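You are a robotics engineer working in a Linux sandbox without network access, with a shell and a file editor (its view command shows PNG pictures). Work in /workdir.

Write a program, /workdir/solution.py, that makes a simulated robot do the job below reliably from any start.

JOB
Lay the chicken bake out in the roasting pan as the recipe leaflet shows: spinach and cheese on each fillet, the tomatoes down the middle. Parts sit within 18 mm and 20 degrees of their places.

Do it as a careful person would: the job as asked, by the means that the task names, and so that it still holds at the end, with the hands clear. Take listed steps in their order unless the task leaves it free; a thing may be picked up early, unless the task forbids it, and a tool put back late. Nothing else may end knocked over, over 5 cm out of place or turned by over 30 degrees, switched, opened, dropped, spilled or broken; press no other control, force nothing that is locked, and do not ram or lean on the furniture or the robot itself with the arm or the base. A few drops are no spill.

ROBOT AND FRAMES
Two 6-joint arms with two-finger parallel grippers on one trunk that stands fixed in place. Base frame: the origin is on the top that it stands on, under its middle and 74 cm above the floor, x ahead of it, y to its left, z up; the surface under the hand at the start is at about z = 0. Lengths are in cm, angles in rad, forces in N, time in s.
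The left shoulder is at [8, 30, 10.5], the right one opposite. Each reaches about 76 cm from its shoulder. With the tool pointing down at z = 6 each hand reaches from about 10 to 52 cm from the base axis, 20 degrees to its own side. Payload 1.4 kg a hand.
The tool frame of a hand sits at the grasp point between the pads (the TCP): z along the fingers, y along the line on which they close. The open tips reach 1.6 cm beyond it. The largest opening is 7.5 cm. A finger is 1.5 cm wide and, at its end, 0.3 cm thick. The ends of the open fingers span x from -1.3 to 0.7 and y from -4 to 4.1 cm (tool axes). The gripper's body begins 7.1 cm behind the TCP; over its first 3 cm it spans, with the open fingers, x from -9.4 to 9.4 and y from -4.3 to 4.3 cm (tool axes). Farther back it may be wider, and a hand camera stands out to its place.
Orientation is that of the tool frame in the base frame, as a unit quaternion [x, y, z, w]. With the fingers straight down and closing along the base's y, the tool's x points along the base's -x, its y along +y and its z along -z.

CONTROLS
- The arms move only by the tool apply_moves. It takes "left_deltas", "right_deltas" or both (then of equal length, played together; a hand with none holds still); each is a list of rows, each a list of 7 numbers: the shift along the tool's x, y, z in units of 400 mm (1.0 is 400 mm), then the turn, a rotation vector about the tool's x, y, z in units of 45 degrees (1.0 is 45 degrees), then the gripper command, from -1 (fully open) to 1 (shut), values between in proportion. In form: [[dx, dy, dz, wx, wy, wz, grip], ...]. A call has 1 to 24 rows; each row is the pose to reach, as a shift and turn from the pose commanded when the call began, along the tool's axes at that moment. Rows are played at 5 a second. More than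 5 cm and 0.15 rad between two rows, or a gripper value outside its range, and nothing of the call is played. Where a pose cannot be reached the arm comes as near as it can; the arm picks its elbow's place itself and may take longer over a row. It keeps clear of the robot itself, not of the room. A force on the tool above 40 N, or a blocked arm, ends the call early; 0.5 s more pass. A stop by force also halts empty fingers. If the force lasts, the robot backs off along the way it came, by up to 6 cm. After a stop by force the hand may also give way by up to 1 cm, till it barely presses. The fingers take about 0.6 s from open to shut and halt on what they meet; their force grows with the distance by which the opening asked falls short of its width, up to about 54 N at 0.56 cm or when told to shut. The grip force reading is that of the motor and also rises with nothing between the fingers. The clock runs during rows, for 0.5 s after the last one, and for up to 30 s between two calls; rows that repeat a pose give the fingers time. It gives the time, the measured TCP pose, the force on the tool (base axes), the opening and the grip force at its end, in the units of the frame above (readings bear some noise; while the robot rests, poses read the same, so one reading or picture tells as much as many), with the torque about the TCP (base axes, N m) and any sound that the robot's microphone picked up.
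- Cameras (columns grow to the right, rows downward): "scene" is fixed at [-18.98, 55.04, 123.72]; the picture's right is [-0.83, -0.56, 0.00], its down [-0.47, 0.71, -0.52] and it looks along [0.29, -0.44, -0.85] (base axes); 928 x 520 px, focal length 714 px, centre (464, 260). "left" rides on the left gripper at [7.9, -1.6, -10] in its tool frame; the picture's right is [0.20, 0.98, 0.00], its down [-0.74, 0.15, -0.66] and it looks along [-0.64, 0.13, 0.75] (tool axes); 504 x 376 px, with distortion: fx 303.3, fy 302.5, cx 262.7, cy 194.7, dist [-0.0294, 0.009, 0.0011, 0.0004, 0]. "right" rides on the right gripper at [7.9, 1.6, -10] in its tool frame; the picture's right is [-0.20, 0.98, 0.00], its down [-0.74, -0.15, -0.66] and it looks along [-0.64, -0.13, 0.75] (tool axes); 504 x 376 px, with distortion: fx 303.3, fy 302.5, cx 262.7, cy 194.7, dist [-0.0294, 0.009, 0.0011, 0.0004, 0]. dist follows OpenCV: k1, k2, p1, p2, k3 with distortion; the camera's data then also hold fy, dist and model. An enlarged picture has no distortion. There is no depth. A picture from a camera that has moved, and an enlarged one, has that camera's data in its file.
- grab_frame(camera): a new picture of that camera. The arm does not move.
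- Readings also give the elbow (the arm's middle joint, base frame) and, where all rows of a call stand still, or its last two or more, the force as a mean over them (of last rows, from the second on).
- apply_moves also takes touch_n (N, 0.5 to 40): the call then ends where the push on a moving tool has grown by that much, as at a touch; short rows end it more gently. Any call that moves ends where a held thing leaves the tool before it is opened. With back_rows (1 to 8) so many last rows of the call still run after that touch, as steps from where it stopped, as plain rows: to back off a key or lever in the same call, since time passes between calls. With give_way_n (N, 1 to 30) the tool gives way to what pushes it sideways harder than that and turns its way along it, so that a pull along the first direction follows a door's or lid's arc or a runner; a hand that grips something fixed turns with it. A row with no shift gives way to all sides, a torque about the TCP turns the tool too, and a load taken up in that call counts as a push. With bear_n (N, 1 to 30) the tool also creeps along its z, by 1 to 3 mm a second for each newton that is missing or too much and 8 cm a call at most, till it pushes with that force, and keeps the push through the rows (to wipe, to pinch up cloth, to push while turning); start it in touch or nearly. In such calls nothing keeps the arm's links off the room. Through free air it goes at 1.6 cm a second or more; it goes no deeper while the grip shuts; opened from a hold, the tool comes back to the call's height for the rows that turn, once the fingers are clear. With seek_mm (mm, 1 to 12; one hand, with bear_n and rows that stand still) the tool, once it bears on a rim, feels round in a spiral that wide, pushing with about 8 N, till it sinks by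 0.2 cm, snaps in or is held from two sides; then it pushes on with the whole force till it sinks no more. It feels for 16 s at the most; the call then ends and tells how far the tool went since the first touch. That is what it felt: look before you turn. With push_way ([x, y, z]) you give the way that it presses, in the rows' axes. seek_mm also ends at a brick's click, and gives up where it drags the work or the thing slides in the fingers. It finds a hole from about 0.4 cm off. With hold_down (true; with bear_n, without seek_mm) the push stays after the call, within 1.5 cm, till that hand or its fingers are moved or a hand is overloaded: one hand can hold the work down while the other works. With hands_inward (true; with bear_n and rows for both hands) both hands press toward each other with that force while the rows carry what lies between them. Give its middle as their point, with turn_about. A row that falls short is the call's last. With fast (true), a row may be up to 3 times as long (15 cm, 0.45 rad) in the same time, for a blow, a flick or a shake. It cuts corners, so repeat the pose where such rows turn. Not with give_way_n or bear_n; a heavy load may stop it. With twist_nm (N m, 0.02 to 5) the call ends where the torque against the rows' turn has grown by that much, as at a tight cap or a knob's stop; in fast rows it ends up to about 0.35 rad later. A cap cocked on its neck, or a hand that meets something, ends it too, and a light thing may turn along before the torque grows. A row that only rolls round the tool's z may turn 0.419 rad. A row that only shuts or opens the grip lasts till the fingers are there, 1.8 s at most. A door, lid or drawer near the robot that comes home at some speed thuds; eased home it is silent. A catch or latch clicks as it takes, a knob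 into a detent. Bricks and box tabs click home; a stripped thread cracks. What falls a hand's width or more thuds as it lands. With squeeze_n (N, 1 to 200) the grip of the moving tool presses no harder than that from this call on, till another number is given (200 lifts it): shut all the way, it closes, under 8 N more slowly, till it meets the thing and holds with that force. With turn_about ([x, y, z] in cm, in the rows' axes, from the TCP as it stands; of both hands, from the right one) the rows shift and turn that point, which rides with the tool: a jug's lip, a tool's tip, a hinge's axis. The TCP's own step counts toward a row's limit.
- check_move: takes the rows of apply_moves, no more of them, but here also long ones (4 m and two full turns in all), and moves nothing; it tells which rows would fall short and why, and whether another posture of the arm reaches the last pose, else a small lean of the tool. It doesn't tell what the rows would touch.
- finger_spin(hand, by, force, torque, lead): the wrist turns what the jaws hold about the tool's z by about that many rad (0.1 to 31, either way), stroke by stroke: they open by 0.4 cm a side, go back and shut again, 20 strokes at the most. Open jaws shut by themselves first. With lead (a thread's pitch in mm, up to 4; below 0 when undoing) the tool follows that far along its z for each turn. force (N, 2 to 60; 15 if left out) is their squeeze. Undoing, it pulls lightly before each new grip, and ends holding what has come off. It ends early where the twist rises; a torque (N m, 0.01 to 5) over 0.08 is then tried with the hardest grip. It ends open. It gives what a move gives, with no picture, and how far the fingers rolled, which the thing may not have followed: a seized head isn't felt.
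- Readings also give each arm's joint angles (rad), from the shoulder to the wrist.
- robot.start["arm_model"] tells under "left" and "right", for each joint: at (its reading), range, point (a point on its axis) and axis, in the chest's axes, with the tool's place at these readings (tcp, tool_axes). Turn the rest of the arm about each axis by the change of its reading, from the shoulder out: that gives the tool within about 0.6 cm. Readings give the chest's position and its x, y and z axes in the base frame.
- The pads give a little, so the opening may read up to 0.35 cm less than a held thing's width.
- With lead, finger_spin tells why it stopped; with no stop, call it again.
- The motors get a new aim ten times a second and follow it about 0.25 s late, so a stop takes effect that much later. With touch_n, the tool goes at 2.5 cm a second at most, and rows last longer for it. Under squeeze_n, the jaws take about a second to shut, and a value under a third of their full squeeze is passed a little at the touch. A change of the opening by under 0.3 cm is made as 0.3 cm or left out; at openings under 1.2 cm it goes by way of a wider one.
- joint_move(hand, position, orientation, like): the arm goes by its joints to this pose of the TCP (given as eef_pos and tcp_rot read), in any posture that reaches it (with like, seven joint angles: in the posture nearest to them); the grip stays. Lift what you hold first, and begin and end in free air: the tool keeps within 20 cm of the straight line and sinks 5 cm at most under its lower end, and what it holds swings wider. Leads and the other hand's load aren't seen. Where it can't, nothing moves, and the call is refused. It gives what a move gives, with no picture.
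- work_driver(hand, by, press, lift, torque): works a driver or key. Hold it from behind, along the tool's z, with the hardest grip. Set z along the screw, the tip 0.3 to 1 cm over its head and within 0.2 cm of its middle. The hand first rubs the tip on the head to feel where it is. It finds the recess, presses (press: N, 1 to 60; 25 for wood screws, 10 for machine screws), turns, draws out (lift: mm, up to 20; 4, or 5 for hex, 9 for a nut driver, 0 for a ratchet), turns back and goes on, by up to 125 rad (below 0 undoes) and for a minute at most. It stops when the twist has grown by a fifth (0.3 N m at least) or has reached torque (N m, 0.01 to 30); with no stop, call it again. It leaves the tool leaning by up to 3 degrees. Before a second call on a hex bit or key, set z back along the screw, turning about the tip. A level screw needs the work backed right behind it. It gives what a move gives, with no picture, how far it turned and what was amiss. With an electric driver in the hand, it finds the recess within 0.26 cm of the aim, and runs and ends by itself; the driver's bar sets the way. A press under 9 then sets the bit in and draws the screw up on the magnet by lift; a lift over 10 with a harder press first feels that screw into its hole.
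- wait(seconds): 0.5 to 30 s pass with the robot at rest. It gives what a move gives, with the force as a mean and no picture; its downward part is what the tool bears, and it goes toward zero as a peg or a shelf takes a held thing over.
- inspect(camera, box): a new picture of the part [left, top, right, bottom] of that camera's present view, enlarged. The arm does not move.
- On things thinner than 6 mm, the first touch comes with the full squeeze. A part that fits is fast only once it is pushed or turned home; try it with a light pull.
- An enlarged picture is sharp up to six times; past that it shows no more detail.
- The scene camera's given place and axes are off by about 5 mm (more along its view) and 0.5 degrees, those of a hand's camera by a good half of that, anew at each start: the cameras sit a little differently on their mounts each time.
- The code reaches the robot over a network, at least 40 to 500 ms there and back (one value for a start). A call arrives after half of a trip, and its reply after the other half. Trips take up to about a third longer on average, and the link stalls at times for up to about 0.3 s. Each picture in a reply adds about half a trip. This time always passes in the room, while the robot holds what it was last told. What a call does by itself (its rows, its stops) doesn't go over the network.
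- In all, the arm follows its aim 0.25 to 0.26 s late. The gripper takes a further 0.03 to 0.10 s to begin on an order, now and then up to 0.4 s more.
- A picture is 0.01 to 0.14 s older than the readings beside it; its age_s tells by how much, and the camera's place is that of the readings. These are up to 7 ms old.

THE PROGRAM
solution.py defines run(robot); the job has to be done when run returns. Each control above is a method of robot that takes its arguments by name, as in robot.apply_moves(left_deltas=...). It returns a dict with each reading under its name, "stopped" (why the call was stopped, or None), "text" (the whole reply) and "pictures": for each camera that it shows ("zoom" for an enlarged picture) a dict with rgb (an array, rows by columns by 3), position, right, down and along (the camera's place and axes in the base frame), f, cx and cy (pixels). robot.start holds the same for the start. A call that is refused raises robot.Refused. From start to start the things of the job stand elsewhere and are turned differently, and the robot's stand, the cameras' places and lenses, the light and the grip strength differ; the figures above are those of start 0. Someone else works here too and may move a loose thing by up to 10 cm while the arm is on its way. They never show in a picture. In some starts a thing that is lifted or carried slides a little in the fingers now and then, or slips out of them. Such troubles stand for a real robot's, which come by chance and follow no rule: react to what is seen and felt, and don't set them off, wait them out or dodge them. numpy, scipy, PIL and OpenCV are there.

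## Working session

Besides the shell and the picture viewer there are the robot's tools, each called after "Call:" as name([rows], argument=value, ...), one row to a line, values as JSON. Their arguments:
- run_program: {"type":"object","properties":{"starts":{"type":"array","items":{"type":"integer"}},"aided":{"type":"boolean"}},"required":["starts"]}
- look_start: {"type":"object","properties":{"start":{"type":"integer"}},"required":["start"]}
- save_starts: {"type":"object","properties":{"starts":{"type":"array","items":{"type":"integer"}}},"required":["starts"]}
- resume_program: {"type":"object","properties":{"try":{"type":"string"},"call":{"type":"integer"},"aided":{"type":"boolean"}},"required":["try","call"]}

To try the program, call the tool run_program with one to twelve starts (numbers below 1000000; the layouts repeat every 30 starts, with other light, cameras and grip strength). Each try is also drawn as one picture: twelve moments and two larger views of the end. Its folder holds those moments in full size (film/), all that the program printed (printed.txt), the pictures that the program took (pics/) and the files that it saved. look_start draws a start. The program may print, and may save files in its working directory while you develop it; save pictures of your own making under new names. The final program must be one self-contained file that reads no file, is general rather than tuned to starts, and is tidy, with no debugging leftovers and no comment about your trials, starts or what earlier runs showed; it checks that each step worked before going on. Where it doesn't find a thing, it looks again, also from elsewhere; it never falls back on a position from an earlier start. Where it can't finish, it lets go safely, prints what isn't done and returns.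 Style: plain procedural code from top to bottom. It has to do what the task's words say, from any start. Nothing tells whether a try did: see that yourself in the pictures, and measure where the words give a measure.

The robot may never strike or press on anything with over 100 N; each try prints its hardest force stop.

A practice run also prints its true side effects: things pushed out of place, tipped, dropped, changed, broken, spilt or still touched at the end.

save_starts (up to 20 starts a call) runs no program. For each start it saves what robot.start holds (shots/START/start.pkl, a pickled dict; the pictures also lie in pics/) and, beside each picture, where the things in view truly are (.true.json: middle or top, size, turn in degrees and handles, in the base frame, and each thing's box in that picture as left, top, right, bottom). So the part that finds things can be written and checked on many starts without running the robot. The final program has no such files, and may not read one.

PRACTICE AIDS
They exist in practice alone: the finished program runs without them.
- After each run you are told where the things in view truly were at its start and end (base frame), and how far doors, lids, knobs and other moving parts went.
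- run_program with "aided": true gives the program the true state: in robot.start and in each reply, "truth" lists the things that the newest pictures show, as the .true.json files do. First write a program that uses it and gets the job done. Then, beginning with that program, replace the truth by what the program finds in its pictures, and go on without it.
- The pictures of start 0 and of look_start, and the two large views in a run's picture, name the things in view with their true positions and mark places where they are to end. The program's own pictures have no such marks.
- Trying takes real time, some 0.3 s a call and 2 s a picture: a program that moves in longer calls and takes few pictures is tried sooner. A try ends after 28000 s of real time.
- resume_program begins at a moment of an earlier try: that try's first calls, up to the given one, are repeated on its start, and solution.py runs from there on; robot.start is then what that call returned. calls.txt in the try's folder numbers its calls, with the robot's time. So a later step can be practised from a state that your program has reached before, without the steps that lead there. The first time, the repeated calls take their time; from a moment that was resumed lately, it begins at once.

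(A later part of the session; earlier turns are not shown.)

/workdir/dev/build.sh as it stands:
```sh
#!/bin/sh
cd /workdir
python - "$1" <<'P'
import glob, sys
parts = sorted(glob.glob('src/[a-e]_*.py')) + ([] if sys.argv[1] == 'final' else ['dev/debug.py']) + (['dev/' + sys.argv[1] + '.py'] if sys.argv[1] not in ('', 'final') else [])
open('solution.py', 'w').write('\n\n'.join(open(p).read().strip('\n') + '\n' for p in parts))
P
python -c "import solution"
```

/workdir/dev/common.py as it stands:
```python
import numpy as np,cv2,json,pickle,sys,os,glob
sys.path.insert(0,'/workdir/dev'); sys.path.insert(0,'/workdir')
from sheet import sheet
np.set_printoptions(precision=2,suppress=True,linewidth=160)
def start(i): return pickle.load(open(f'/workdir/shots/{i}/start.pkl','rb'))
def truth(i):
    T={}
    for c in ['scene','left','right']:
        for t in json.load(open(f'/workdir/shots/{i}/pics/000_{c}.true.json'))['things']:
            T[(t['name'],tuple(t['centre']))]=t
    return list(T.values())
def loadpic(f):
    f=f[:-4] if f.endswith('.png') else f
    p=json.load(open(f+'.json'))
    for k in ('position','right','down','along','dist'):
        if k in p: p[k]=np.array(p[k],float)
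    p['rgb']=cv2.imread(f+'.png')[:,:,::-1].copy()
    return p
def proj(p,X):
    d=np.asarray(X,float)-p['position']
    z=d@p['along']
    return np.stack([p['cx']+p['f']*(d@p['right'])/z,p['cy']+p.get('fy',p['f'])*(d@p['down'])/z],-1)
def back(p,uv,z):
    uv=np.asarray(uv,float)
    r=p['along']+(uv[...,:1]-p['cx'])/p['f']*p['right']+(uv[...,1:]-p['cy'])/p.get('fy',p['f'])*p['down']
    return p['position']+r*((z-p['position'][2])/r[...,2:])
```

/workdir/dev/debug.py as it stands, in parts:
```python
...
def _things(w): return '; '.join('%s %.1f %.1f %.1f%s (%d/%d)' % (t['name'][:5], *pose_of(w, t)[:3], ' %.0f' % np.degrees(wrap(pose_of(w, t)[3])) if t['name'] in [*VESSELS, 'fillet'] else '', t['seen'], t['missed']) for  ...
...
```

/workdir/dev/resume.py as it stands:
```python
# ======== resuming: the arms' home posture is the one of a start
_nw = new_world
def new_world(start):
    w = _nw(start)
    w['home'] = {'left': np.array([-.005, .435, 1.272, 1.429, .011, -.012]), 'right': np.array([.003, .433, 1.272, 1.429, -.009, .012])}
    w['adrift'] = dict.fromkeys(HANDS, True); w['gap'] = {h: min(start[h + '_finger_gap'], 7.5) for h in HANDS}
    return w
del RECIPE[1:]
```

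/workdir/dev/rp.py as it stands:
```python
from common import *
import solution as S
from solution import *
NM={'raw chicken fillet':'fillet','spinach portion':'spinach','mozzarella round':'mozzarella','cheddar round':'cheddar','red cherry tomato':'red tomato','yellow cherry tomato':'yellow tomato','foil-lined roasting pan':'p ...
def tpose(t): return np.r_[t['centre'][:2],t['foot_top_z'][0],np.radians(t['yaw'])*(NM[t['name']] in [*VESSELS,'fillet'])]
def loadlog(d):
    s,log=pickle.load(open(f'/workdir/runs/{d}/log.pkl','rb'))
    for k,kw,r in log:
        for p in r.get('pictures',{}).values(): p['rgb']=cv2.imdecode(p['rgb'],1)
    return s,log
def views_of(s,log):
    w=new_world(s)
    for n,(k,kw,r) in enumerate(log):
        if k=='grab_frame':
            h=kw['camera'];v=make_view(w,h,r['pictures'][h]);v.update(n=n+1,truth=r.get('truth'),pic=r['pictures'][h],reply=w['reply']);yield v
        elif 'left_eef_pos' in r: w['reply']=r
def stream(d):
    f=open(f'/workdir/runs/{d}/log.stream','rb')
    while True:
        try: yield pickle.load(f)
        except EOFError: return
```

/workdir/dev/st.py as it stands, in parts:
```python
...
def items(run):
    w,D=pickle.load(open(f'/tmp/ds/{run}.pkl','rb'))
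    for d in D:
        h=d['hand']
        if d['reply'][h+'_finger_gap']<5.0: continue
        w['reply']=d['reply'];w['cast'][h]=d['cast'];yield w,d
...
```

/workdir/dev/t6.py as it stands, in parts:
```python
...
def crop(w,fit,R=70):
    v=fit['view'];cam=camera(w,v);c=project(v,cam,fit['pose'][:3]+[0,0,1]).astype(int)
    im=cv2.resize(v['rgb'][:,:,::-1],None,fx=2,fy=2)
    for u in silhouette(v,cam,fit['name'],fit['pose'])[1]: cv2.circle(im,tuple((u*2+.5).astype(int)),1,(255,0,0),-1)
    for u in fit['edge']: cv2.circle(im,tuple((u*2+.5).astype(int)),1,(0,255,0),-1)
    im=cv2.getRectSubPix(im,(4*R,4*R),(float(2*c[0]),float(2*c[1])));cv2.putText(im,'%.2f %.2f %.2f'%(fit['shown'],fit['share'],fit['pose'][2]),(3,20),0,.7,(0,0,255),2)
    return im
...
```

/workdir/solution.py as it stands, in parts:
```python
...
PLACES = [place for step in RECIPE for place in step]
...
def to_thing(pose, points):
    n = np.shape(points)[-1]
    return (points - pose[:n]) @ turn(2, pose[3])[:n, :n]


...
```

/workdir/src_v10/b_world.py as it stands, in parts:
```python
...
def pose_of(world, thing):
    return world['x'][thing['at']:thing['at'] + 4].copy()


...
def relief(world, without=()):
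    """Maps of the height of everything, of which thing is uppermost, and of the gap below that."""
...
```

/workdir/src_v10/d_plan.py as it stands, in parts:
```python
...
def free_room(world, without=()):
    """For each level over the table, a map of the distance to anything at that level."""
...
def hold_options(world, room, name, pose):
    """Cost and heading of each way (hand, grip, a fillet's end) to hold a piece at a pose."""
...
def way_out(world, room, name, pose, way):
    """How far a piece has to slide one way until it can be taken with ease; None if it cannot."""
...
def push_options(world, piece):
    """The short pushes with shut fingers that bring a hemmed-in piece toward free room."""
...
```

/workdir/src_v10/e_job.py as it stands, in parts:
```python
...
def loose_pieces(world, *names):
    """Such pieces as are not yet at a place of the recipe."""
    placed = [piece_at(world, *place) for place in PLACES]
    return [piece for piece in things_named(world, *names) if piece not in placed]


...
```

View /tmp/a.png

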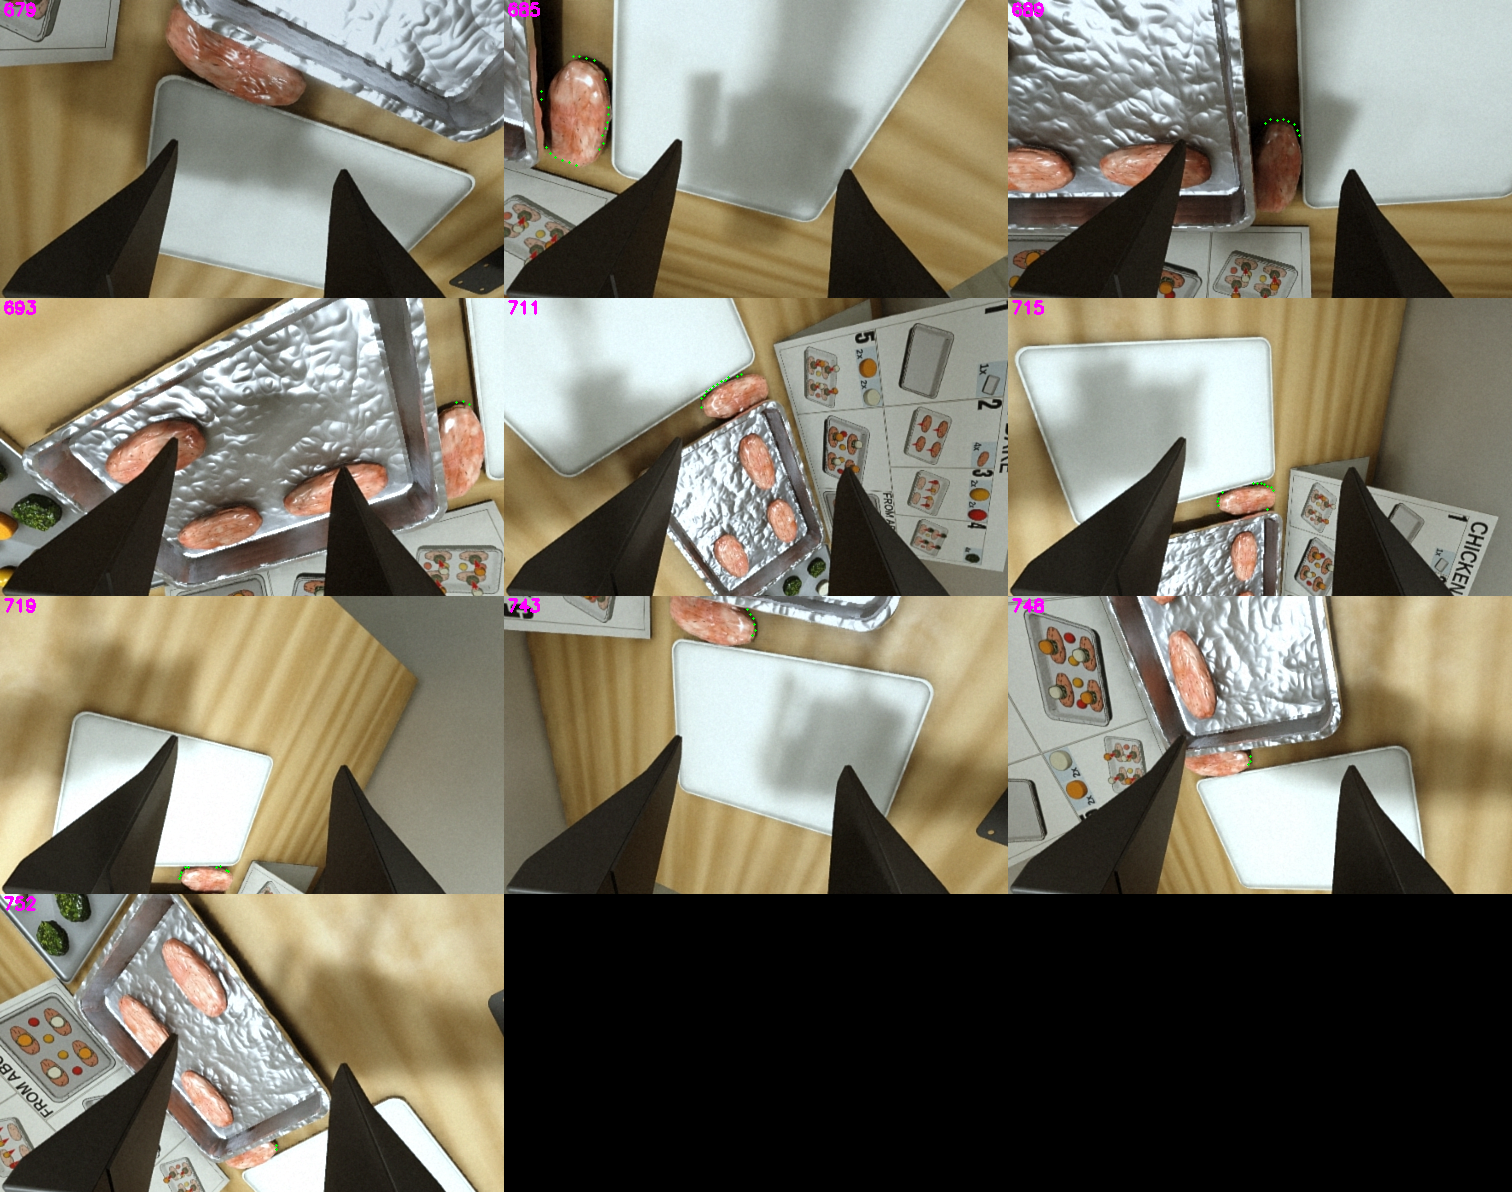

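```bash
cd /workdir/dev; cat > q2.py <<'E'
from rp import *
np.set_printoptions(precision=2,suppress=True,linewidth=200)
run=sys.argv[1]; hi=int(sys.argv[2]); w=None
for e in stream(run):
    if isinstance(e,dict): continue
    k,kw,r=e
    if k=='world':
        if kw['n']>hi: break
        w=r
pickle.dump(w,open('/tmp/w.pkl','wb'))
print(S._things(w)); print(w['leaflet'])
for t in loose_pieces(w,sys.argv[3]):
    p=pose_of(w,t);room=free_room(w,[t]);print(p,hold_options(w,room,t['name'],p)[0].min())
    for a in range(0,360,15):
        way=np.array([np.cos(p[3]+np.radians(a)),np.sin(p[3]+np.radians(a)),0,0]);print(a,way_out(w,room,t['name'],p,way),end='; ')
    print([(o['shift'],o['cost']) for o in push_options(w,t)])
h=relief(w)[0];cv2.imwrite('/tmp/a.png',cv2.resize(np.clip(h*50,0,255).astype(np.uint8).T[::-1,::-1],None,fx=2,fy=2,interpolation=0))
E
python q2.py 028_start55 830 fillet;  python q2.py 028_start55 660 fillet
```

```text
pan 38.5 7.4 -0.1 -88 (7/0); fille 34.0 37.0 -0.3 -84 (13/0); toppi 37.6 -22.9 -0.1 -89 (4/0); fille 43.8 14.1 0.4 -88 (6/0); spina 40.9 -15.6 0.4 (3/0); spina 27.5 -15.8 0.4 (4/0); spina 47.6 -15.6 0.4 (2/0); spina 34.2 -15.7 0.4 (4/0); mozza 47.6 -22.8 0.4 (1/0); mozza 40.8 -22.9 0.4 (2/0); chedd 33.8 -22.1 0.4 (2/0); chedd 19.4 -20.6 0.1 (3/0); red t 27.5 -30.2 0.4 (2/0); fille 33.2 0.7 0.4 -89 (7/0); red t 35.7 -28.1 0.4 (2/0); fille 44.1 1.1 0.5 -88 (5/0); fille 44.4 24.8 -0.0 174 (8/0)
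[53.  8.  0.  0.]
[44.39 24.81 -0.02  3.04] inf
0 None; 15 None; 30 None; 45 None; 60 None; 75 None; 90 None; 105 None; 120 None; 135 None; 150 None; 165 None; 180 None; 195 None; 210 None; 225 None; 240 None; 255 None; 270 None; 285 None; 300 None; 315 None; 330 None; 345 None; []
pan 38.5 7.5 -0.0 -88 (6/0); fille 34.0 37.0 -0.3 -84 (13/0); toppi 37.6 -22.9 -0.0 -90 (4/0); fille 43.8 14.1 0.3 -88 (7/0); fille 39.4 25.5 0.3 -168 (5/0); spina 41.0 -15.7 0.4 (3/0); spina 27.6 -15.8 0.4 (5/0); spina 47.7 -15.6 0.4 (2/0); spina 34.3 -15.7 0.4 (4/0); mozza 47.7 -22.9 0.4 (2/0); mozza 40.9 -23.0 0.4 (2/0); chedd 33.8 -22.2 0.4 (3/0); chedd 19.4 -20.7 0.0 (4/0); red t 27.6 -30.2 0.4 (2/0); fille 33.2 0.8 0.4 -88 (7/0); red t 35.8 -28.1 0.4 (1/0); fille 44.2 1.1 0.5 -88 (6/0)
[53.25  8.25  0.    0.  ]
[39.42 25.47  0.32  3.35] inf
0 None; 15 None; 30 None; 45 None; 60 None; 75 None; 90 None; 105 None; 120 None; 135 None; 150 None; 165 None; 180 9.0; 195 4.5; 210 3.0; 225 3.0; 240 1.5; 255 1.5; 270 1.5; 285 3.0; 300 3.0; 315 3.0; 330 4.5; 345 13.5; [(array([5.67, 1.21, 0.  ]), np.float64(5.8040082655133025)), (array([-5.04,  1.64,  0.  ]), np.float64(11.589915918081125)), (array([-5.79,  0.3 ,  0.  ]), np.float64(9.139060676960066))]
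```

```bash
cd /workdir; sed -i 's/^del RECIPE\[1:\]/del RECIPE[2:]/' dev/resume.py; sh dev/build.sh resume
```

```text
(no output)
```

Call:
resume_program(try="026_start53", call=1120, aided=true)

```text
start 53: the program ran to its end; ended at 1926 s after 472 calls; force stops 0; side effects: none; picture: runs/029_start53/film.png
truly, at the start (base frame, cm): foil-lined roasting pan middle [35.8, -1.2, 2.0], turned -95.0 degrees; raw chicken fillet middle [42.7, 32.4, 1.5], turned -8.0 degrees; spinach portion middle [47.3, -25.3, 1.2], turned -90.0 degrees; mozzarella round middle [47.3, -32.7, 1.2], turned -90.0 degrees; red cherry tomato middle [31.4, -38.4, 1.7], turned -31.0 degrees; raw chicken fillet middle [42.0, 23.4, 1.5], turned 180.0 degrees; spinach portion middle [40.6, -25.3, 1.2], turned -40.0 degrees; cheddar round middle [33.9, -32.7, 1.2], turned -90.0 degrees; yellow cherry tomato middle [50.0, -40.9, 1.7], turned 125.0 degrees; raw chicken fillet middle [29.1, 33.3, 1.5], turned 0.0 degrees; spinach portion middle [33.9, -25.3, 1.2], turned 10.0 degrees; cheddar round middle [15.7, -30.4, 0.8], turned -14.0 degrees; yellow cherry tomato middle [40.6, -39.7, 1.7], turned -90.0 degrees; raw chicken fillet middle [28.4, 24.4, 1.5], turned 172.0 degrees; spinach portion middle [26.0, -22.9, 1.2], turned -135.0 degrees; mozzarella round middle [40.6, -32.7, 1.2], turned -90.0 degrees
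truly, at the end (base frame, cm): foil-lined roasting pan middle [35.8, -1.2, 2.0], turned -94.0 degrees; raw chicken fillet middle [29.9, -7.1, 1.5], turned -94.0 degrees; spinach portion middle [47.3, -25.3, 1.2], turned -90.0 degrees; mozzarella round middle [47.3, -32.7, 1.2], turned -90.0 degrees; red cherry tomato middle [34.9, -11.1, 1.7], turned 106.0 degrees; raw chicken fillet middle [40.7, -8.1, 1.5], turned -95.0 degrees; spinach portion middle [40.6, -25.3, 1.2], turned -40.0 degrees; yellow cherry tomato middle [35.4, -4.7, 1.7], turned 156.0 degrees; raw chicken fillet middle [42.1, 5.6, 1.5], turned -93.0 degrees; spinach portion middle [33.9, -25.3, 1.2], turned 10.0 degrees; cheddar round middle [15.7, -30.4, 0.8], turned -14.0 degrees; yellow cherry tomato middle [36.1, 2.1, 1.7], turned -42.0 degrees; raw chicken fillet middle [30.7, 5.7, 1.5], turned -95.0 degrees; mozzarella round middle [40.6, -32.7, 1.2], turned -90.0 degrees; red cherry tomato middle [36.2, 8.5, 1.7], turned 145.0 degrees; steel tray middle [37.3, -32.5, 0.6], turned -90.0 degrees
Not done: spinach at (-6.5, 5.5), spinach at (6.5, -5.5), spinach at (6.5, 5.5), spinach at (-6.5, -5.5), mozzarella at (-6.5, 5.5), mozzarella at (6.5, -5.5), cheddar at (6.5, 5.5), cheddar at (-6.5, -5.5)
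VERDICT ['red tomato unlisted', 'spinach (-6.5, 5.5) off 30.3 0', 'spinach (6.5, -5.5) off 16.2 0', 'spinach (6.5, 5.5) off 17.4 0', 'spinach (-6.5, -5.5) off 29.0 0', 'mozzarella (-6.5, 5.5) off 37.8 0', 'mozzarella (6.5, -5.5) off 27.8 0', 'cheddar (6.5, 5.5) off 25.9 0', 'cheddar (-6.5, -5.5) off 38.7 0'] worst 0.8 cm 1 deg {'adrift': 2, 'survey': 2, 'leg': 1} fz 2 cpu 79
```

```bash
cd /workdir; cut -c1-260 runs/029_start53/trace.txt; sed -i '/^del RECIPE/d' dev/resume.py; sh dev/build.sh resume; tail -5 solution.py; grep STUCK runs/026_start57/trace.txt
```

```text
  ADRIFT call 2 left
  ADRIFT call 107 right
SURVEY call 215 n 16 pan 35.9 -1.2 0.0 -95 (15/0); fille 35.6 28.5 -0.0 -94 (17/0); toppi 37.3 -32.6 -0.1 -90 (18/0); fille 30.0 -7.1 0.5 -94 (13/0); fille 30.7 5.7 0.5 -95 (13/0); fille 42.2 5.6 0.4 -93 (10/0); fille 40.8 -8.1 0.4 -94 (12/0); spina 40.6 -25.5
LEG call 215 t 1590.9 red tomato [ 43.74 -13.42   0.4   -0.  ] -> [ 35.07 -11.06   0.4   -1.65] right tilt 25 cant 0 rise 0.3 ('red tomato', (9.9, 0))
  lower True calls 3 miss [-0.04  0.    0.1 ] aim dz -0.15 force [-0.9, -0.1, 1.2] gap 3.9 q [0.48 0.39 1.76 0.62 0.29 0.62] self 23.7
  pick True gap 2.71 seen 1 err [ 0.2 -0.1 -0. ]
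  lower True calls 3 miss [-0.05  0.05  0.03] aim dz -0.13 force [-0.5, -0.3, 2.2] gap 2.9 q [0.65 0.14 2.08 0.52 0.25 0.51] self 15.3
  put [-0.06 -0.08 -0.01  0.  ] seen 1 known True err [ 0.1 -0.  -0. ]
SURVEY call 468 n 16 pan 35.8 -1.2 0.0 -95 (15/0); fille 35.6 28.5 -0.0 -94 (11/0); toppi 37.3 -32.6 -0.1 -90 (13/0); fille 30.0 -7.0 0.5 -94 (12/0); fille 30.7 5.7 0.6 -95 (11/0); fille 42.1 5.6 0.4 -93 (8/0); fille 40.8 -8.1 0.4 -95 (10/0); spina 40.7 -25.4 
VERDICT ['red tomato unlisted', 'spinach (-6.5, 5.5) off 30.3 0', 'spinach (6.5, -5.5) off 16.2 0', 'spinach (6.5, 5.5) off 17.4 0', 'spinach (-6.5, -5.5) off 29.0 0', 'mozzarella (-6.5, 5.5) off 37.8 0', 'mozzarella (6.5, -5.5) off 27.8 0', 'cheddar (6.5, 5.5
def new_world(start):
    w = _nw(start)
    w['home'] = {'left': np.array([-.005, .435, 1.272, 1.429, .011, -.012]), 'right': np.array([.003, .433, 1.272, 1.429, -.009, .012])}
    w['adrift'] = dict.fromkeys(HANDS, True); w['gap'] = {h: min(start[h + '_finger_gap'], 7.5) for h in HANDS}
    return w
STUCK call 2288 [('cheddar', (-6.5, -5.5))] lacking {}
```

```bash
cd /workdir; sh dev/build.sh final; cmp solution.py dev/sol_v10.py && echo same; tail -4 solution.py
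```

```text
same
    for hand in HANDS:
        travel(robot, world, hand, PARKED[hand])
    undone = [f'{name} at {spot}' for name, spot in PLACES if not piece_at(world, name, spot)]
    print('Not done: ' + ', '.join(undone) if undone else 'The chicken bake is laid out.')
```

Call:
run_program(starts=[80,85,60,67,73,78])

```text
start 80: the program ran to its end; ended at 1533 s after 1277 calls; force stops 0; side effects: none; picture: runs/030_start80/film.png
truly, at the start (base frame, cm): foil-lined roasting pan middle [34.0, -5.2, 2.0], turned -86.0 degrees; raw chicken fillet middle [41.6, 28.8, 1.5], turned -1.0 degrees; spinach portion middle [47.3, -30.3, 1.2], turned -90.0 degrees; mozzarella round middle [47.3, -37.7, 1.2], turned -90.0 degrees; red cherry tomato middle [33.9, -44.7, 1.7], turned -90.0 degrees; raw chicken fillet middle [42.1, 19.8, 1.5], turned -173.0 degrees; spinach portion middle [40.6, -30.3, 1.2], turned -40.0 degrees; cheddar round middle [33.9, -37.7, 1.2], turned -90.0 degrees; yellow cherry tomato middle [45.9, -47.9, 1.7], turned -25.0 degrees; raw chicken fillet middle [26.0, 29.1, 1.5], turned 124.0 degrees; spinach portion middle [33.9, -30.3, 1.2], turned 10.0 degrees; yellow cherry tomato middle [40.6, -44.7, 1.7], turned -90.0 degrees; raw chicken fillet middle [28.5, 19.2, 1.5], turned 179.0 degrees; spinach portion middle [27.2, -30.3, 1.2], turned 60.0 degrees; mozzarella round middle [40.6, -37.7, 1.2], turned -90.0 degrees; red cherry tomato middle [24.5, -43.8, 1.7], turned -119.0 degrees
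truly, at the end (base frame, cm): foil-lined roasting pan middle [34.0, -5.2, 2.0], turned -86.0 degrees; raw chicken fillet middle [39.2, 1.9, 1.5], turned -86.0 degrees; spinach portion middle [28.1, 1.3, 3.4], turned -1.0 degrees; mozzarella round middle [29.0, -12.0, 5.0], turned -42.0 degrees; red cherry tomato middle [33.3, 4.7, 1.7], turned -58.0 degrees; raw chicken fillet middle [28.3, 1.4, 1.5], turned -86.0 degrees; spinach portion middle [40.1, -11.3, 3.4], turned 24.0 degrees; cheddar round middle [40.2, -11.0, 5.0], turned -48.0 degrees; yellow cherry tomato middle [34.2, -8.5, 1.7], turned 87.0 degrees; raw chicken fillet middle [39.9, -11.1, 1.5], turned -87.0 degrees; spinach portion middle [28.9, -12.0, 3.4], turned 27.0 degrees; cheddar round middle [28.4, 1.2, 5.0], turned 8.0 degrees; yellow cherry tomato middle [33.8, -1.8, 1.7], turned -42.0 degrees; raw chicken fillet middle [28.7, -12.3, 1.5], turned -87.0 degrees; spinach portion middle [39.0, 1.9, 3.4], turned 172.0 degrees; mozzarella round middle [39.0, 2.0, 5.0], turned 71.0 degrees
The chicken bake is laid out.

start 85: the program ran to its end; ended at 2568 s after 1557 calls; force stops 0; side effects: none; picture: runs/030_start85/film.png
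truly, at the start (base frame, cm): foil-lined roasting pan middle [38.3, 7.7, 2.0], turned -89.0 degrees; raw chicken fillet middle [40.3, 42.3, 1.5], turned 1.0 degrees; spinach portion middle [47.3, -15.3, 1.2], turned -90.0 degrees; mozzarella round middle [47.3, -22.7, 1.2], turned -90.0 degrees; red cherry tomato middle [35.4, -27.7, 1.7], turned 120.0 degrees; raw chicken fillet middle [41.2, 33.3, 1.5], turned -171.0 degrees; spinach portion middle [40.6, -15.3, 1.2], turned -40.0 degrees; cheddar round middle [33.4, -21.7, 1.2], turned 76.0 degrees; yellow cherry tomato middle [49.6, -31.8, 1.7], turned 36.0 degrees; raw chicken fillet middle [26.8, 41.0, 1.5], turned 9.0 degrees; spinach portion middle [33.9, -15.3, 1.2], turned 10.0 degrees; cheddar round middle [19.1, -20.0, 0.8], turned -90.0 degrees; yellow cherry tomato middle [40.6, -29.7, 1.7], turned -90.0 degrees; raw chicken fillet middle [27.6, 32.1, 1.5], turned -179.0 degrees; spinach portion middle [27.2, -15.3, 1.2], turned 60.0 degrees; mozzarella round middle [40.6, -22.7, 1.2], turned -90.0 degrees
truly, at the end (base frame, cm): foil-lined roasting pan middle [38.3, 7.7, 2.0], turned -89.0 degrees; raw chicken fillet middle [33.0, 1.0, 1.5], turned -89.0 degrees; spinach portion middle [32.6, 14.4, 3.4], turned -49.0 degrees; mozzarella round middle [33.1, 1.3, 5.0], turned -50.0 degrees; red cherry tomato middle [38.1, 17.7, 1.7], turned 160.0 degrees; raw chicken fillet middle [32.4, 14.3, 1.5], turned -88.0 degrees; spinach portion middle [43.9, 1.4, 3.4], turned -91.0 degrees; cheddar round middle [43.9, 1.4, 5.0], turned -28.0 degrees; yellow cherry tomato middle [38.1, 4.5, 1.7], turned 132.0 degrees; raw chicken fillet middle [43.7, 14.2, 1.5], turned -88.0 degrees; spinach portion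 middle [33.0, 1.3, 3.4], turned 26.0 degrees; cheddar round middle [32.4, 14.3, 5.0], turned -170.0 degrees; yellow cherry tomato middle [38.1, 11.3, 1.7], turned 127.0 degrees; raw chicken fillet middle [43.8, 1.4, 1.5], turned -88.0 degrees; spinach portion middle [43.6, 14.5, 3.4], turned 173.0 degrees; mozzarella round middle [43.7, 14.5, 5.0], turned 37.0 degrees
The chicken bake is laid out.

start 60: the program ran to its end; ended at 1529 s after 1248 calls; force stops 0; side effects: none; picture: runs/030_start60/film.png
truly, at the start (base frame, cm): foil-lined roasting pan middle [31.3, -7.6, 2.0], turned -87.0 degrees; raw chicken fillet middle [35.3, 30.3, 1.5], turned 7.0 degrees; spinach portion middle [42.3, -30.3, 1.2], turned -90.0 degrees; mozzarella round middle [42.4, -36.0, 1.2], turned -93.0 degrees; red cherry tomato middle [28.9, -44.7, 1.7], turned -90.0 degrees; raw chicken fillet middle [37.0, 21.5, 1.5], turned -165.0 degrees; spinach portion middle [35.6, -30.3, 1.2], turned -40.0 degrees; cheddar round middle [28.9, -37.7, 1.2], turned -90.0 degrees; yellow cherry tomato middle [44.6, -45.3, 1.7], turned -38.0 degrees; raw chicken fillet middle [21.9, 27.7, 1.5], turned 15.0 degrees; spinach portion middle [28.9, -30.3, 1.2], turned 10.0 degrees; cheddar round middle [11.9, -40.2, 0.8], turned -44.0 degrees; yellow cherry tomato middle [33.4, -43.7, 1.7], turned 11.0 degrees; raw chicken fillet middle [23.7, 18.8, 1.5], turned -173.0 degrees; spinach portion middle [22.2, -30.3, 1.2], turned 60.0 degrees; mozzarella round middle [35.6, -37.7, 1.2], turned -90.0 degrees
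truly, at the end (base frame, cm): foil-lined roasting pan middle [31.3, -7.6, 2.0], turned -87.0 degrees; raw chicken fillet middle [36.6, -0.7, 1.5], turned -87.0 degrees; spinach portion middle [25.5, -1.4, 3.4], turned 14.0 degrees; mozzarella round middle [36.6, -0.6, 5.0], turned -37.0 degrees; raw chicken fillet middle [37.2, -14.0, 1.5], turned -88.0 degrees; spinach portion middle [37.2, -13.9, 3.4], turned -9.0 degrees; cheddar round middle [37.1, -13.7, 5.0], turned -42.0 degrees; yellow cherry tomato middle [31.4, -10.9, 1.7], turned -38.0 degrees; raw chicken fillet middle [25.4, -1.2, 1.5], turned -86.0 degrees; spinach portion middle [36.5, -0.5, 3.4], turned 60.0 degrees; cheddar round middle [25.6, -1.3, 5.0], turned 29.0 degrees; yellow cherry tomato middle [31.3, -4.1, 1.7], turned 83.0 degrees; red cherry tomato middle [30.9, 2.3, 1.7], turned -42.0 degrees; steel tray middle [32.3, -37.5, 0.6], turned -90.0 degrees; white tray middle [29.5, 24.6, 0.6], turned -79.0 degrees
The chicken bake is laid out.

start 67: the program ran to its end; ended at 1939 s after 1379 calls; force stops 0; side effects: none; picture: runs/030_start67/film.png
truly, at the start (base frame, cm): foil-lined roasting pan middle [36.4, 3.2, 2.0], turned -97.0 degrees; raw chicken fillet middle [41.5, 37.4, 1.5], turned -3.0 degrees; spinach portion middle [47.3, -20.3, 1.2], turned -90.0 degrees; mozzarella round middle [47.3, -27.7, 1.2], turned -90.0 degrees; red cherry tomato middle [34.5, -32.8, 1.7], turned -10.0 degrees; raw chicken fillet middle [41.7, 28.4, 1.5], turned -175.0 degrees; spinach portion middle [40.6, -20.3, 1.2], turned -40.0 degrees; cheddar round middle [27.8, -27.9, 1.2], turned 123.0 degrees; yellow cherry tomato middle [49.4, -35.8, 1.7], turned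 -13.0 degrees; spinach portion middle [33.9, -20.3, 1.2], turned 10.0 degrees; cheddar round middle [27.0, -34.0, 1.2], turned -74.0 degrees; yellow cherry tomato middle [40.6, -34.7, 1.7], turned -90.0 degrees; raw chicken fillet middle [25.2, 27.3, 1.5], turned -68.0 degrees; spinach portion middle [28.0, -19.6, 1.2], turned -94.0 degrees; mozzarella round middle [40.6, -27.7, 1.2], turned -90.0 degrees; red cherry tomato middle [15.7, -34.4, 1.3], turned 51.0 degrees
truly, at the end (base frame, cm): foil-lined roasting pan middle [36.4, 3.2, 2.0], turned -97.0 degrees; raw chicken fillet middle [30.2, -2.3, 1.5], turned -97.0 degrees; spinach portion middle [31.9, 10.6, 3.4], turned -113.0 degrees; mozzarella round middle [30.2, -2.2, 5.0], turned -42.0 degrees; red cherry tomato middle [37.6, 13.0, 1.7], turned 30.0 degrees; raw chicken fillet middle [31.7, 10.8, 1.5], turned -98.0 degrees; spinach portion middle [42.7, 8.9, 3.4], turned -81.0 degrees; cheddar round middle [31.6, 10.5, 5.0], turned 67.0 degrees; yellow cherry tomato middle [36.2, 0.1, 1.7], turned -5.0 degrees; raw chicken fillet middle [42.7, 8.9, 1.5], turned -97.0 degrees; spinach portion middle [30.3, -2.2, 3.4], turned 27.0 degrees; cheddar round middle [41.0, -3.9, 5.0], turned -106.0 degrees; yellow cherry tomato middle [36.9, 7.0, 1.7], turned 78.0 degrees; raw chicken fillet middle [41.4, -3.9, 1.5], turned -98.0 degrees; spinach portion middle [41.1, -3.7, 3.4], turned -86.0 degrees; mozzarella round middle [42.4, 8.8, 5.0], turned -130.0 degrees
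The chicken bake is laid out.

start 73: the program ran to its end; ended at 1759 s after 1380 calls; force stops 0; side effects: none; picture: runs/030_start73/film.png
truly, at the start (base frame, cm): foil-lined roasting pan middle [31.6, -2.0, 2.0], turned -23.0 degrees; raw chicken fillet middle [39.2, 35.2, 1.5], turned 7.0 degrees; spinach portion middle [46.4, -26.0, 1.2], turned -92.0 degrees; mozzarella round middle [46.1, -33.4, 1.2], turned -92.0 degrees; red cherry tomato middle [35.2, -39.3, 1.7], turned -178.0 degrees; raw chicken fillet middle [40.9, 26.4, 1.5], turned -165.0 degrees; spinach portion middle [39.7, -25.8, 1.2], turned -42.0 degrees; cheddar round middle [32.8, -32.9, 1.2], turned -92.0 degrees; yellow cherry tomato middle [48.5, -40.5, 1.7], turned -26.0 degrees; raw chicken fillet middle [25.8, 32.5, 1.5], turned 15.0 degrees; spinach portion middle [33.0, -25.6, 1.2], turned 8.0 degrees; cheddar round middle [26.1, -32.7, 1.2], turned -92.0 degrees; yellow cherry tomato middle [40.2, -38.4, 1.7], turned -134.0 degrees; raw chicken fillet middle [27.6, 23.7, 1.5], turned -173.0 degrees; spinach portion middle [25.4, -26.4, 1.2], turned -61.0 degrees; mozzarella round middle [39.5, -33.2, 1.2], turned -92.0 degrees
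truly, at the end (base frame, cm): foil-lined roasting pan middle [31.6, -2.0, 2.0], turned -23.0 degrees; raw chicken fillet middle [27.9, 5.7, 1.5], turned -23.0 degrees; spinach portion middle [23.4, -3.9, 3.4], turned -45.0 degrees; mozzarella round middle [35.4, -9.4, 5.0], turned -52.0 degrees; red cherry tomato middle [22.7, 1.8, 1.7], turned -98.0 degrees; raw chicken fillet middle [23.6, -4.7, 1.5], turned -24.0 degrees; spinach portion middle [39.7, 0.4, 3.4], turned 63.0 degrees; cheddar round middle [39.4, 0.5, 5.0], turned 60.0 degrees; yellow cherry tomato middle [34.8, -3.1, 1.7], turned 30.0 degrees; raw chicken fillet middle [35.1, -9.4, 1.5], turned -21.0 degrees; spinach portion middle [27.8, 5.6, 3.4], turned 74.0 degrees; cheddar round middle [23.4, -4.2, 5.0], turned -28.0 degrees; yellow cherry tomato middle [28.8, -0.5, 1.7], turned -47.0 degrees; raw chicken fillet middle [39.8, 0.5, 1.5], turned -24.0 degrees; spinach portion middle [35.3, -9.3, 3.4], turned -38.0 degrees; mozzarella round middle [28.1, 5.9, 5.0], turned -27.0 degrees
The chicken bake is laid out.

start 78: the program ran to its end; ended at 1730 s after 1226 calls; force stops 0; side effects: none; picture: runs/030_start78/film.png
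truly, at the start (base frame, cm): foil-lined roasting pan middle [36.9, 8.5, 2.0], turned -89.0 degrees; raw chicken fillet middle [40.0, 45.7, 1.5], turned 8.0 degrees; spinach portion middle [47.3, -15.3, 1.2], turned -90.0 degrees; mozzarella round middle [47.3, -22.7, 1.2], turned -90.0 degrees; red cherry tomato middle [31.4, -28.7, 1.7], turned -48.0 degrees; raw chicken fillet middle [41.8, 34.9, 1.5], turned -126.0 degrees; spinach portion middle [40.6, -15.3, 1.2], turned -40.0 degrees; cheddar round middle [33.9, -22.7, 1.2], turned -90.0 degrees; yellow cherry tomato middle [48.3, -30.3, 1.7], turned 25.0 degrees; spinach portion middle [33.9, -15.3, 1.2], turned 10.0 degrees; cheddar round middle [20.3, -22.1, 0.8], turned 87.0 degrees; yellow cherry tomato middle [40.6, -29.7, 1.7], turned -90.0 degrees; raw chicken fillet middle [26.9, 33.2, 1.5], turned 176.0 degrees; spinach portion middle [27.2, -15.3, 1.2], turned 60.0 degrees; mozzarella round middle [40.6, -22.7, 1.2], turned -90.0 degrees; red cherry tomato middle [17.7, -27.8, 1.3], turned -154.0 degrees
truly, at the end (base frame, cm): foil-lined roasting pan middle [36.9, 8.5, 2.0], turned -89.0 degrees; raw chicken fillet middle [31.6, 2.0, 1.5], turned -88.0 degrees; spinach portion middle [31.3, 15.2, 3.4], turned -42.0 degrees; mozzarella round middle [42.5, 15.3, 5.0], turned -51.0 degrees; red cherry tomato middle [36.9, 18.6, 1.7], turned -16.0 degrees; raw chicken fillet middle [31.3, 15.2, 1.5], turned -90.0 degrees; spinach portion middle [42.3, 2.3, 3.4], turned 72.0 degrees; cheddar round middle [42.4, 2.3, 5.0], turned 47.0 degrees; yellow cherry tomato middle [37.2, 5.4, 1.7], turned 42.0 degrees; raw chicken fillet middle [42.4, 14.9, 1.5], turned -88.0 degrees; spinach portion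 middle [31.7, 2.3, 3.4], turned 34.0 degrees; cheddar round middle [31.0, 15.1, 5.0], turned -98.0 degrees; yellow cherry tomato middle [36.8, 12.0, 1.7], turned 78.0 degrees; raw chicken fillet middle [42.6, 2.1, 1.5], turned -89.0 degrees; spinach portion middle [42.4, 15.3, 3.4], turned -148.0 degrees; mozzarella round middle [31.7, 2.2, 5.0], turned -51.0 degrees
The chicken bake is laid out.
```

```bash
cd /workdir; ls runs/030_start85 runs/030_start85/film; for s in 80 85 60 67 73 78; do echo $s joint_move $(grep -c joint_move runs/030_start$s/calls.txt); done; python - <<'E'
from PIL import Image
S=[80,85,60,67,73,78]
im=Image.new('RGB',(1920,760))
for k,s in enumerate(S):
    f=Image.open(f'runs/030_start{s}/film.png'); im.paste(f.crop((0,620,640,1000)),(640*(k%3),380*(k//3)))
im.save('/tmp/ends.png')
E
```

```text
runs/030_start85:
calls.txt
film
film.png
pics
printed.txt
solution.py

runs/030_start85/film:
00_0s.png
01_69s.png
02_117s.png
03_239s.png
04_400s.png
05_683s.png
06_845s.png
07_1156s.png
08_1424s.png
09_1950s.png
10_2279s.png
11_2568s.png
80 joint_move 0
85 joint_move 0
60 joint_move 0
67 joint_move 0
73 joint_move 2
78 joint_move 0
```

View /workdir/runs/030_start85/film.png

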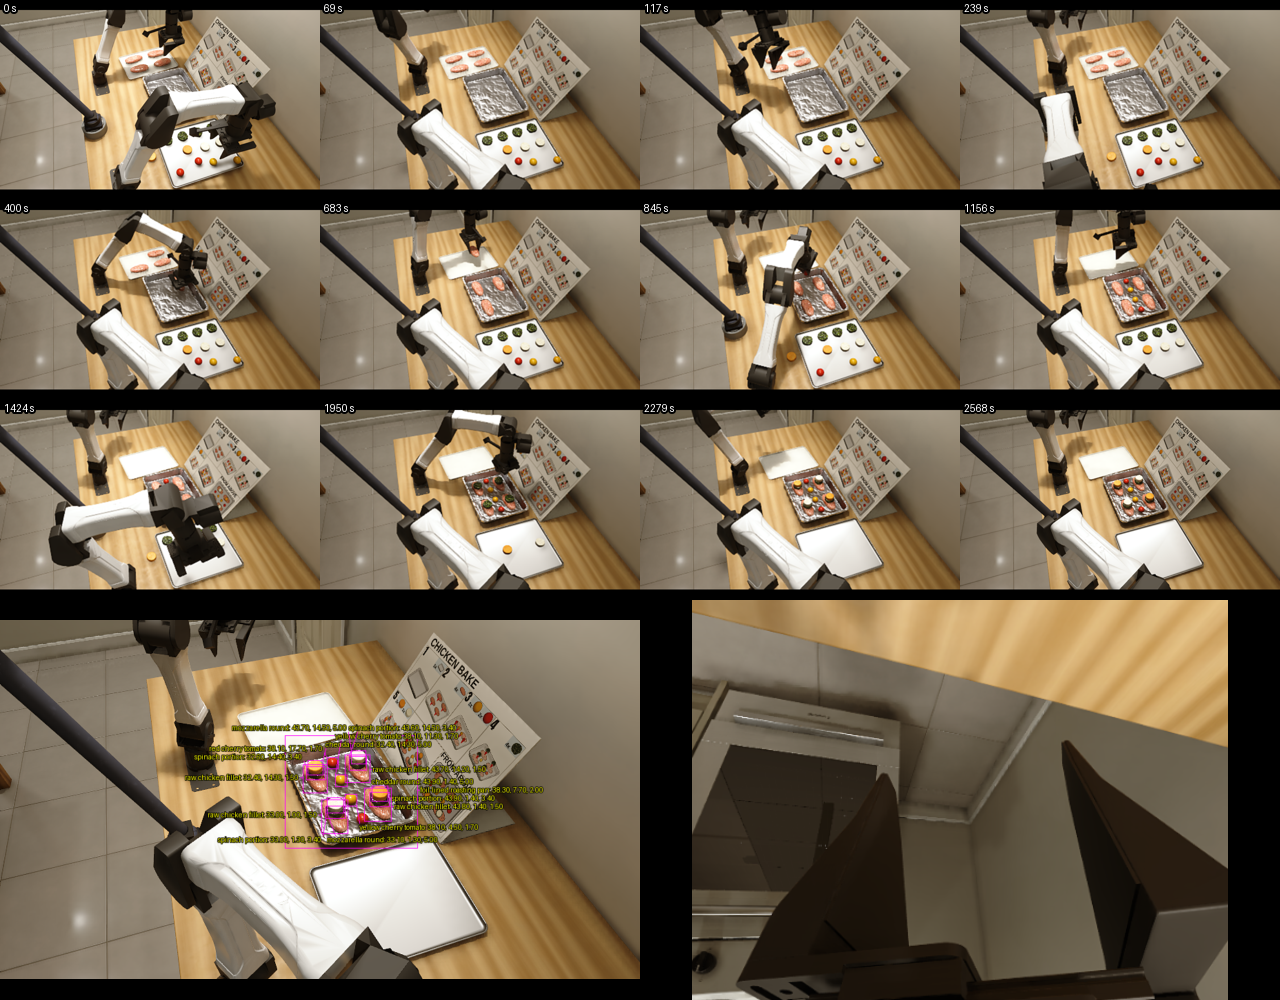

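View /tmp/ends.png

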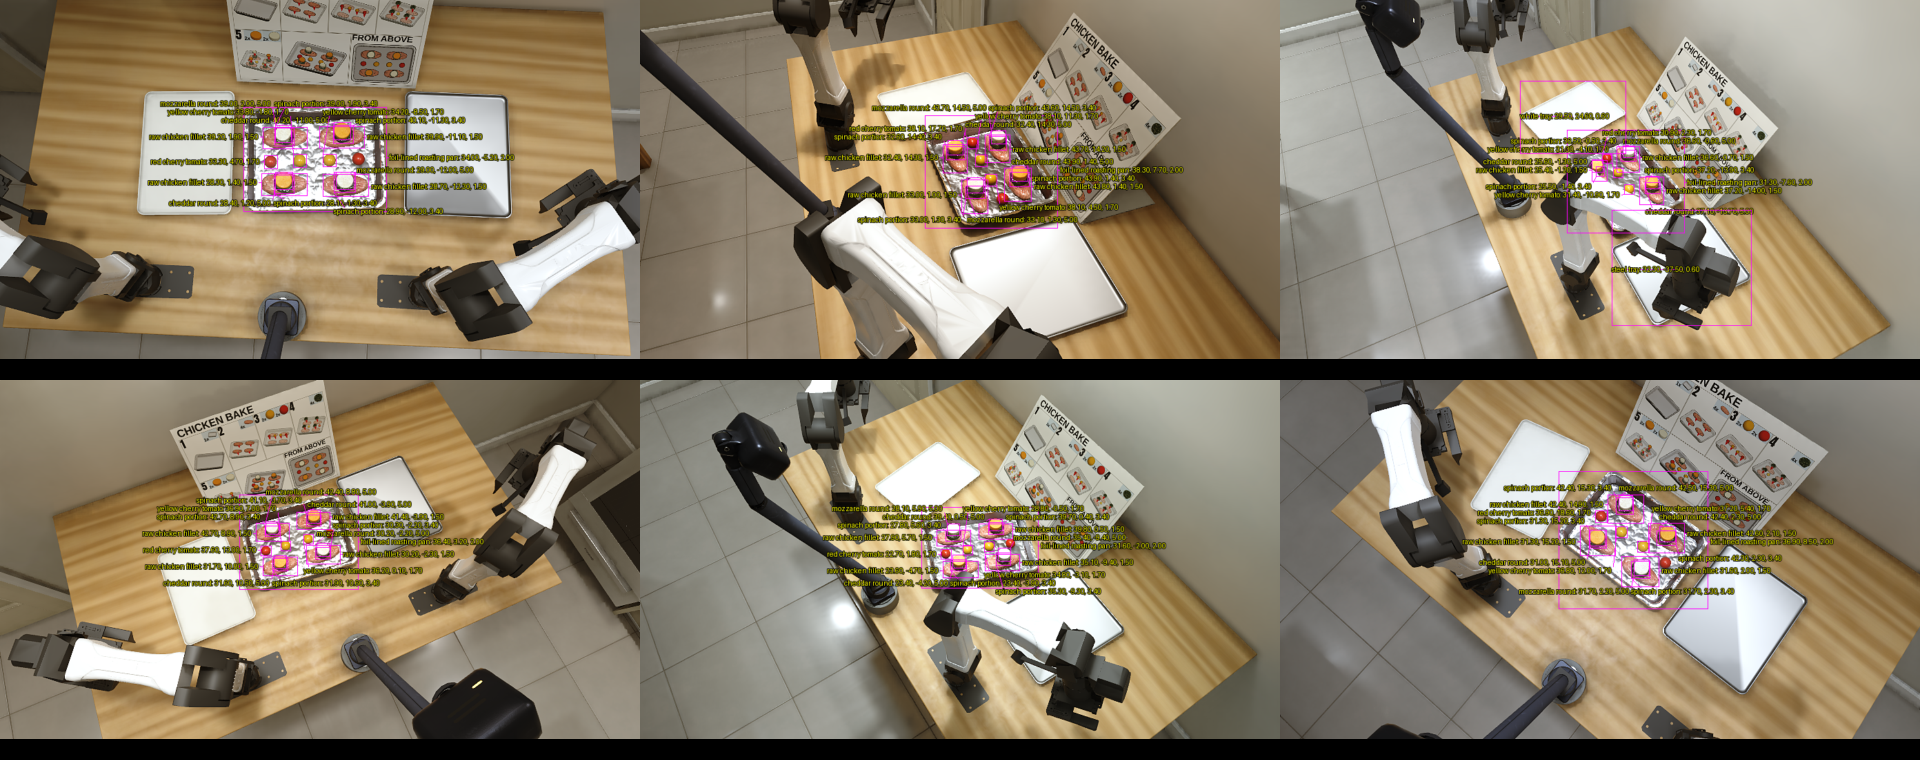

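```bash
cd /workdir/dev; cat > meas.py <<'E'
import sys, numpy as np
sys.path.insert(0,'/workdir')
from solution import PLACES, to_thing
K={'f':'fillet','s':'spinach','m':'mozzarella','c':'cheddar','r':'red tomato','y':'yellow tomato'}
Z={'f':1.5,'s':3.4,'m':5.0,'c':5.0,'r':1.7,'y':1.7}
for line in sys.stdin:
    if not line.strip(): continue
    tag,rest=line.split(':');items=[x.split() for x in rest.split(';')]
    p=list(map(float,items[0][1:]));pan=np.array([p[0],p[1],0,np.radians(p[2])]);worst=ang=0;used=set()
    for k,*v in items[1:]:
        v=list(map(float,v));l=to_thing(pan,np.array(v[:2]))
        d,pl=min((np.linalg.norm(l-s),(n,s)) for n,s in PLACES if n==K[k]);assert pl not in used;used.add(pl);worst=max(worst,d)
        if k=='f': ang=max(ang,abs((v[2]-p[2]+180)%360-180))
    print(tag,'listed',len(used),'worst %.1f cm %.0f deg'%(worst,ang),'unlisted',[x for x in PLACES if x not in used])
E
python meas.py <<'E'
80: p 34.0 -5.2 -86; f 39.2 1.9 -86; s 28.1 1.3; m 29 -12; r 33.3 4.7; f 28.3 1.4 -86; s 40.1 -11.3; c 40.2 -11; y 34.2 -8.5; f 39.9 -11.1 -87; s 28.9 -12; c 28.4 1.2; y 33.8 -1.8; f 28.7 -12.3 -87; s 39 1.9; m 39 2
85: p 38.3 7.7 -89; f 33 1 -89; s 32.6 14.4; m 33.1 1.3; r 38.1 17.7; f 32.4 14.3 -88; s 43.9 1.4; c 43.9 1.4; y 38.1 4.5; f 43.7 14.2 -88; s 33 1.3; c 32.4 14.3; y 38.1 11.3; f 43.8 1.4 -88; s 43.6 14.5; m 43.7 14.5
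60: p 31.3 -7.6 -87; f 36.6 -0.7 -87; s 25.5 -1.4; m 36.6 -0.6; f 37.2 -14 -88; s 37.2 -13.9; c 37.1 -13.7; y 31.4 -10.9; f 25.4 -1.2 -86; s 36.5 -0.5; c 25.6 -1.3; y 31.3 -4.1; r 30.9 2.3
67: p 36.4 3.2 -97; f 30.2 -2.3 -97; s 31.9 10.6; m 30.2 -2.2; r 37.6 13; f 31.7 10.8 -98; s 42.7 8.9; c 31.6 10.5; y 36.2 0.1; f 42.7 8.9 -97; s 30.3 -2.2; c 41 -3.9; y 36.9 7; f 41.4 -3.9 -98; s 41.1 -3.7; m 42.4 8.8
73: p 31.6 -2 -23; f 27.9 5.7 -23; s 23.4 -3.9; m 35.4 -9.4; r 22.7 1.8; f 23.6 -4.7 -24; s 39.7 0.4; c 39.4 0.5; y 34.8 -3.1; f 35.1 -9.4 -21; s 27.8 5.6; c 23.4 -4.2; y 28.8 -0.5; f 39.8 0.5 -24; s 35.3 -9.3; m 28.1 5.9
78: p 36.9 8.5 -89; f 31.6 2 -88; s 31.3 15.2; m 42.5 15.3; r 36.9 18.6; f 31.3 15.2 -90; s 42.3 2.3; c 42.4 2.3; y 37.2 5.4; f 42.4 14.9 -88; s 31.7 2.3; c 31 15.1; y 36.8 12; f 42.6 2.1 -89; s 42.4 15.3; m 31.7 2.2
E
cd ..; grep -n -B6 -A6 joint_move runs/030_start73/calls.txt | tr '\n' '|' | cut -c1-1500; cat dev/pv.py | head -40
```

```text
80 listed 15 worst 0.6 cm 1 deg unlisted [('red tomato', (9.9, 0))]
85 listed 15 worst 0.3 cm 1 deg unlisted [('red tomato', (9.9, 0))]
60 listed 12 worst 0.3 cm 1 deg unlisted [('fillet', (6.5, -5.5)), ('red tomato', (9.9, 0)), ('spinach', (6.5, -5.5)), ('mozzarella', (6.5, -5.5))]
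67 listed 15 worst 0.5 cm 1 deg unlisted [('red tomato', (9.9, 0))]
73 listed 15 worst 0.6 cm 2 deg unlisted [('red tomato', (9.9, 0))]
78 listed 15 worst 0.4 cm 1 deg unlisted [('red tomato', (9.9, 0))]
274-274 355.0 s wait|275-275 355.2 s check_move|276-276 357.1 s apply_moves|277-277 357.4 s grab_frame|278-278 358.6 s check_move|279-279 360.4 s apply_moves|280:280 361.3 s joint_move|281-281 361.6 s check_move|282-282 362.9 s apply_moves|283-283 363.1 s check_move|284-284 364.8 s apply_moves|285-285 366.0 s wait|286-286 366.2 s grab_frame|--|348-348 444.7 s wait|349-349 444.9 s check_move|350-350 446.8 s apply_moves|351-351 447.0 s grab_frame|352-352 448.8 s check_move|353-353 450.5 s apply_moves|354:354 451.4 s joint_move|355-355 451.7 s check_move|356-356 453.1 s apply_moves|357-357 453.3 s check_move|358-358 454.9 s apply_moves|359-359 456.1 s wait|360-360 456.3 s grab_frame|
"""views of an unaided run, rebuilt from its pictures"""
from rp import *
def pic_views(run,s,w,lo=0,hi=10**9):
    M={}
    for h in HANDS:
        p=s['pictures'][h];P,R=forward(h,read_joints(h,s))
        M[h]=((p['position']-P)@R,R.T@np.array([p['right'],p['down'],p['along']]).T)
    fs=sorted(glob.glob(f'/workdir/runs/{run}/pics/*_right.png')+glob.glob(f'/workdir/runs/{run}/pics/*_left.png'),key=lambda f:int(os.path.basename(f).split('_')[0]))
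    for f in fs:
        n=int(os.path.basename(f).split('_')[0]);h=f.split('_')[-1][:-4]
        if n==0 or not lo<=n<=hi: continue
        p=loadpic(f);R=Rotation.from_matrix(np.array([p['right'],p['down'],p['along']]).T@M[h][1].T).as_matrix();q=inverse(h,p['position']-R@M[h][0],R);d=SIDE[h]
        w['reply']={h+'_joint angles':[d*q[0],q[1],0,q[2],q[3],d*q[4]+np.pi/2,d*q[5]],h+'_finger_gap':7.5}
        v=make_view(w,h,p);v.update(n=n,pic=p);yield v
```

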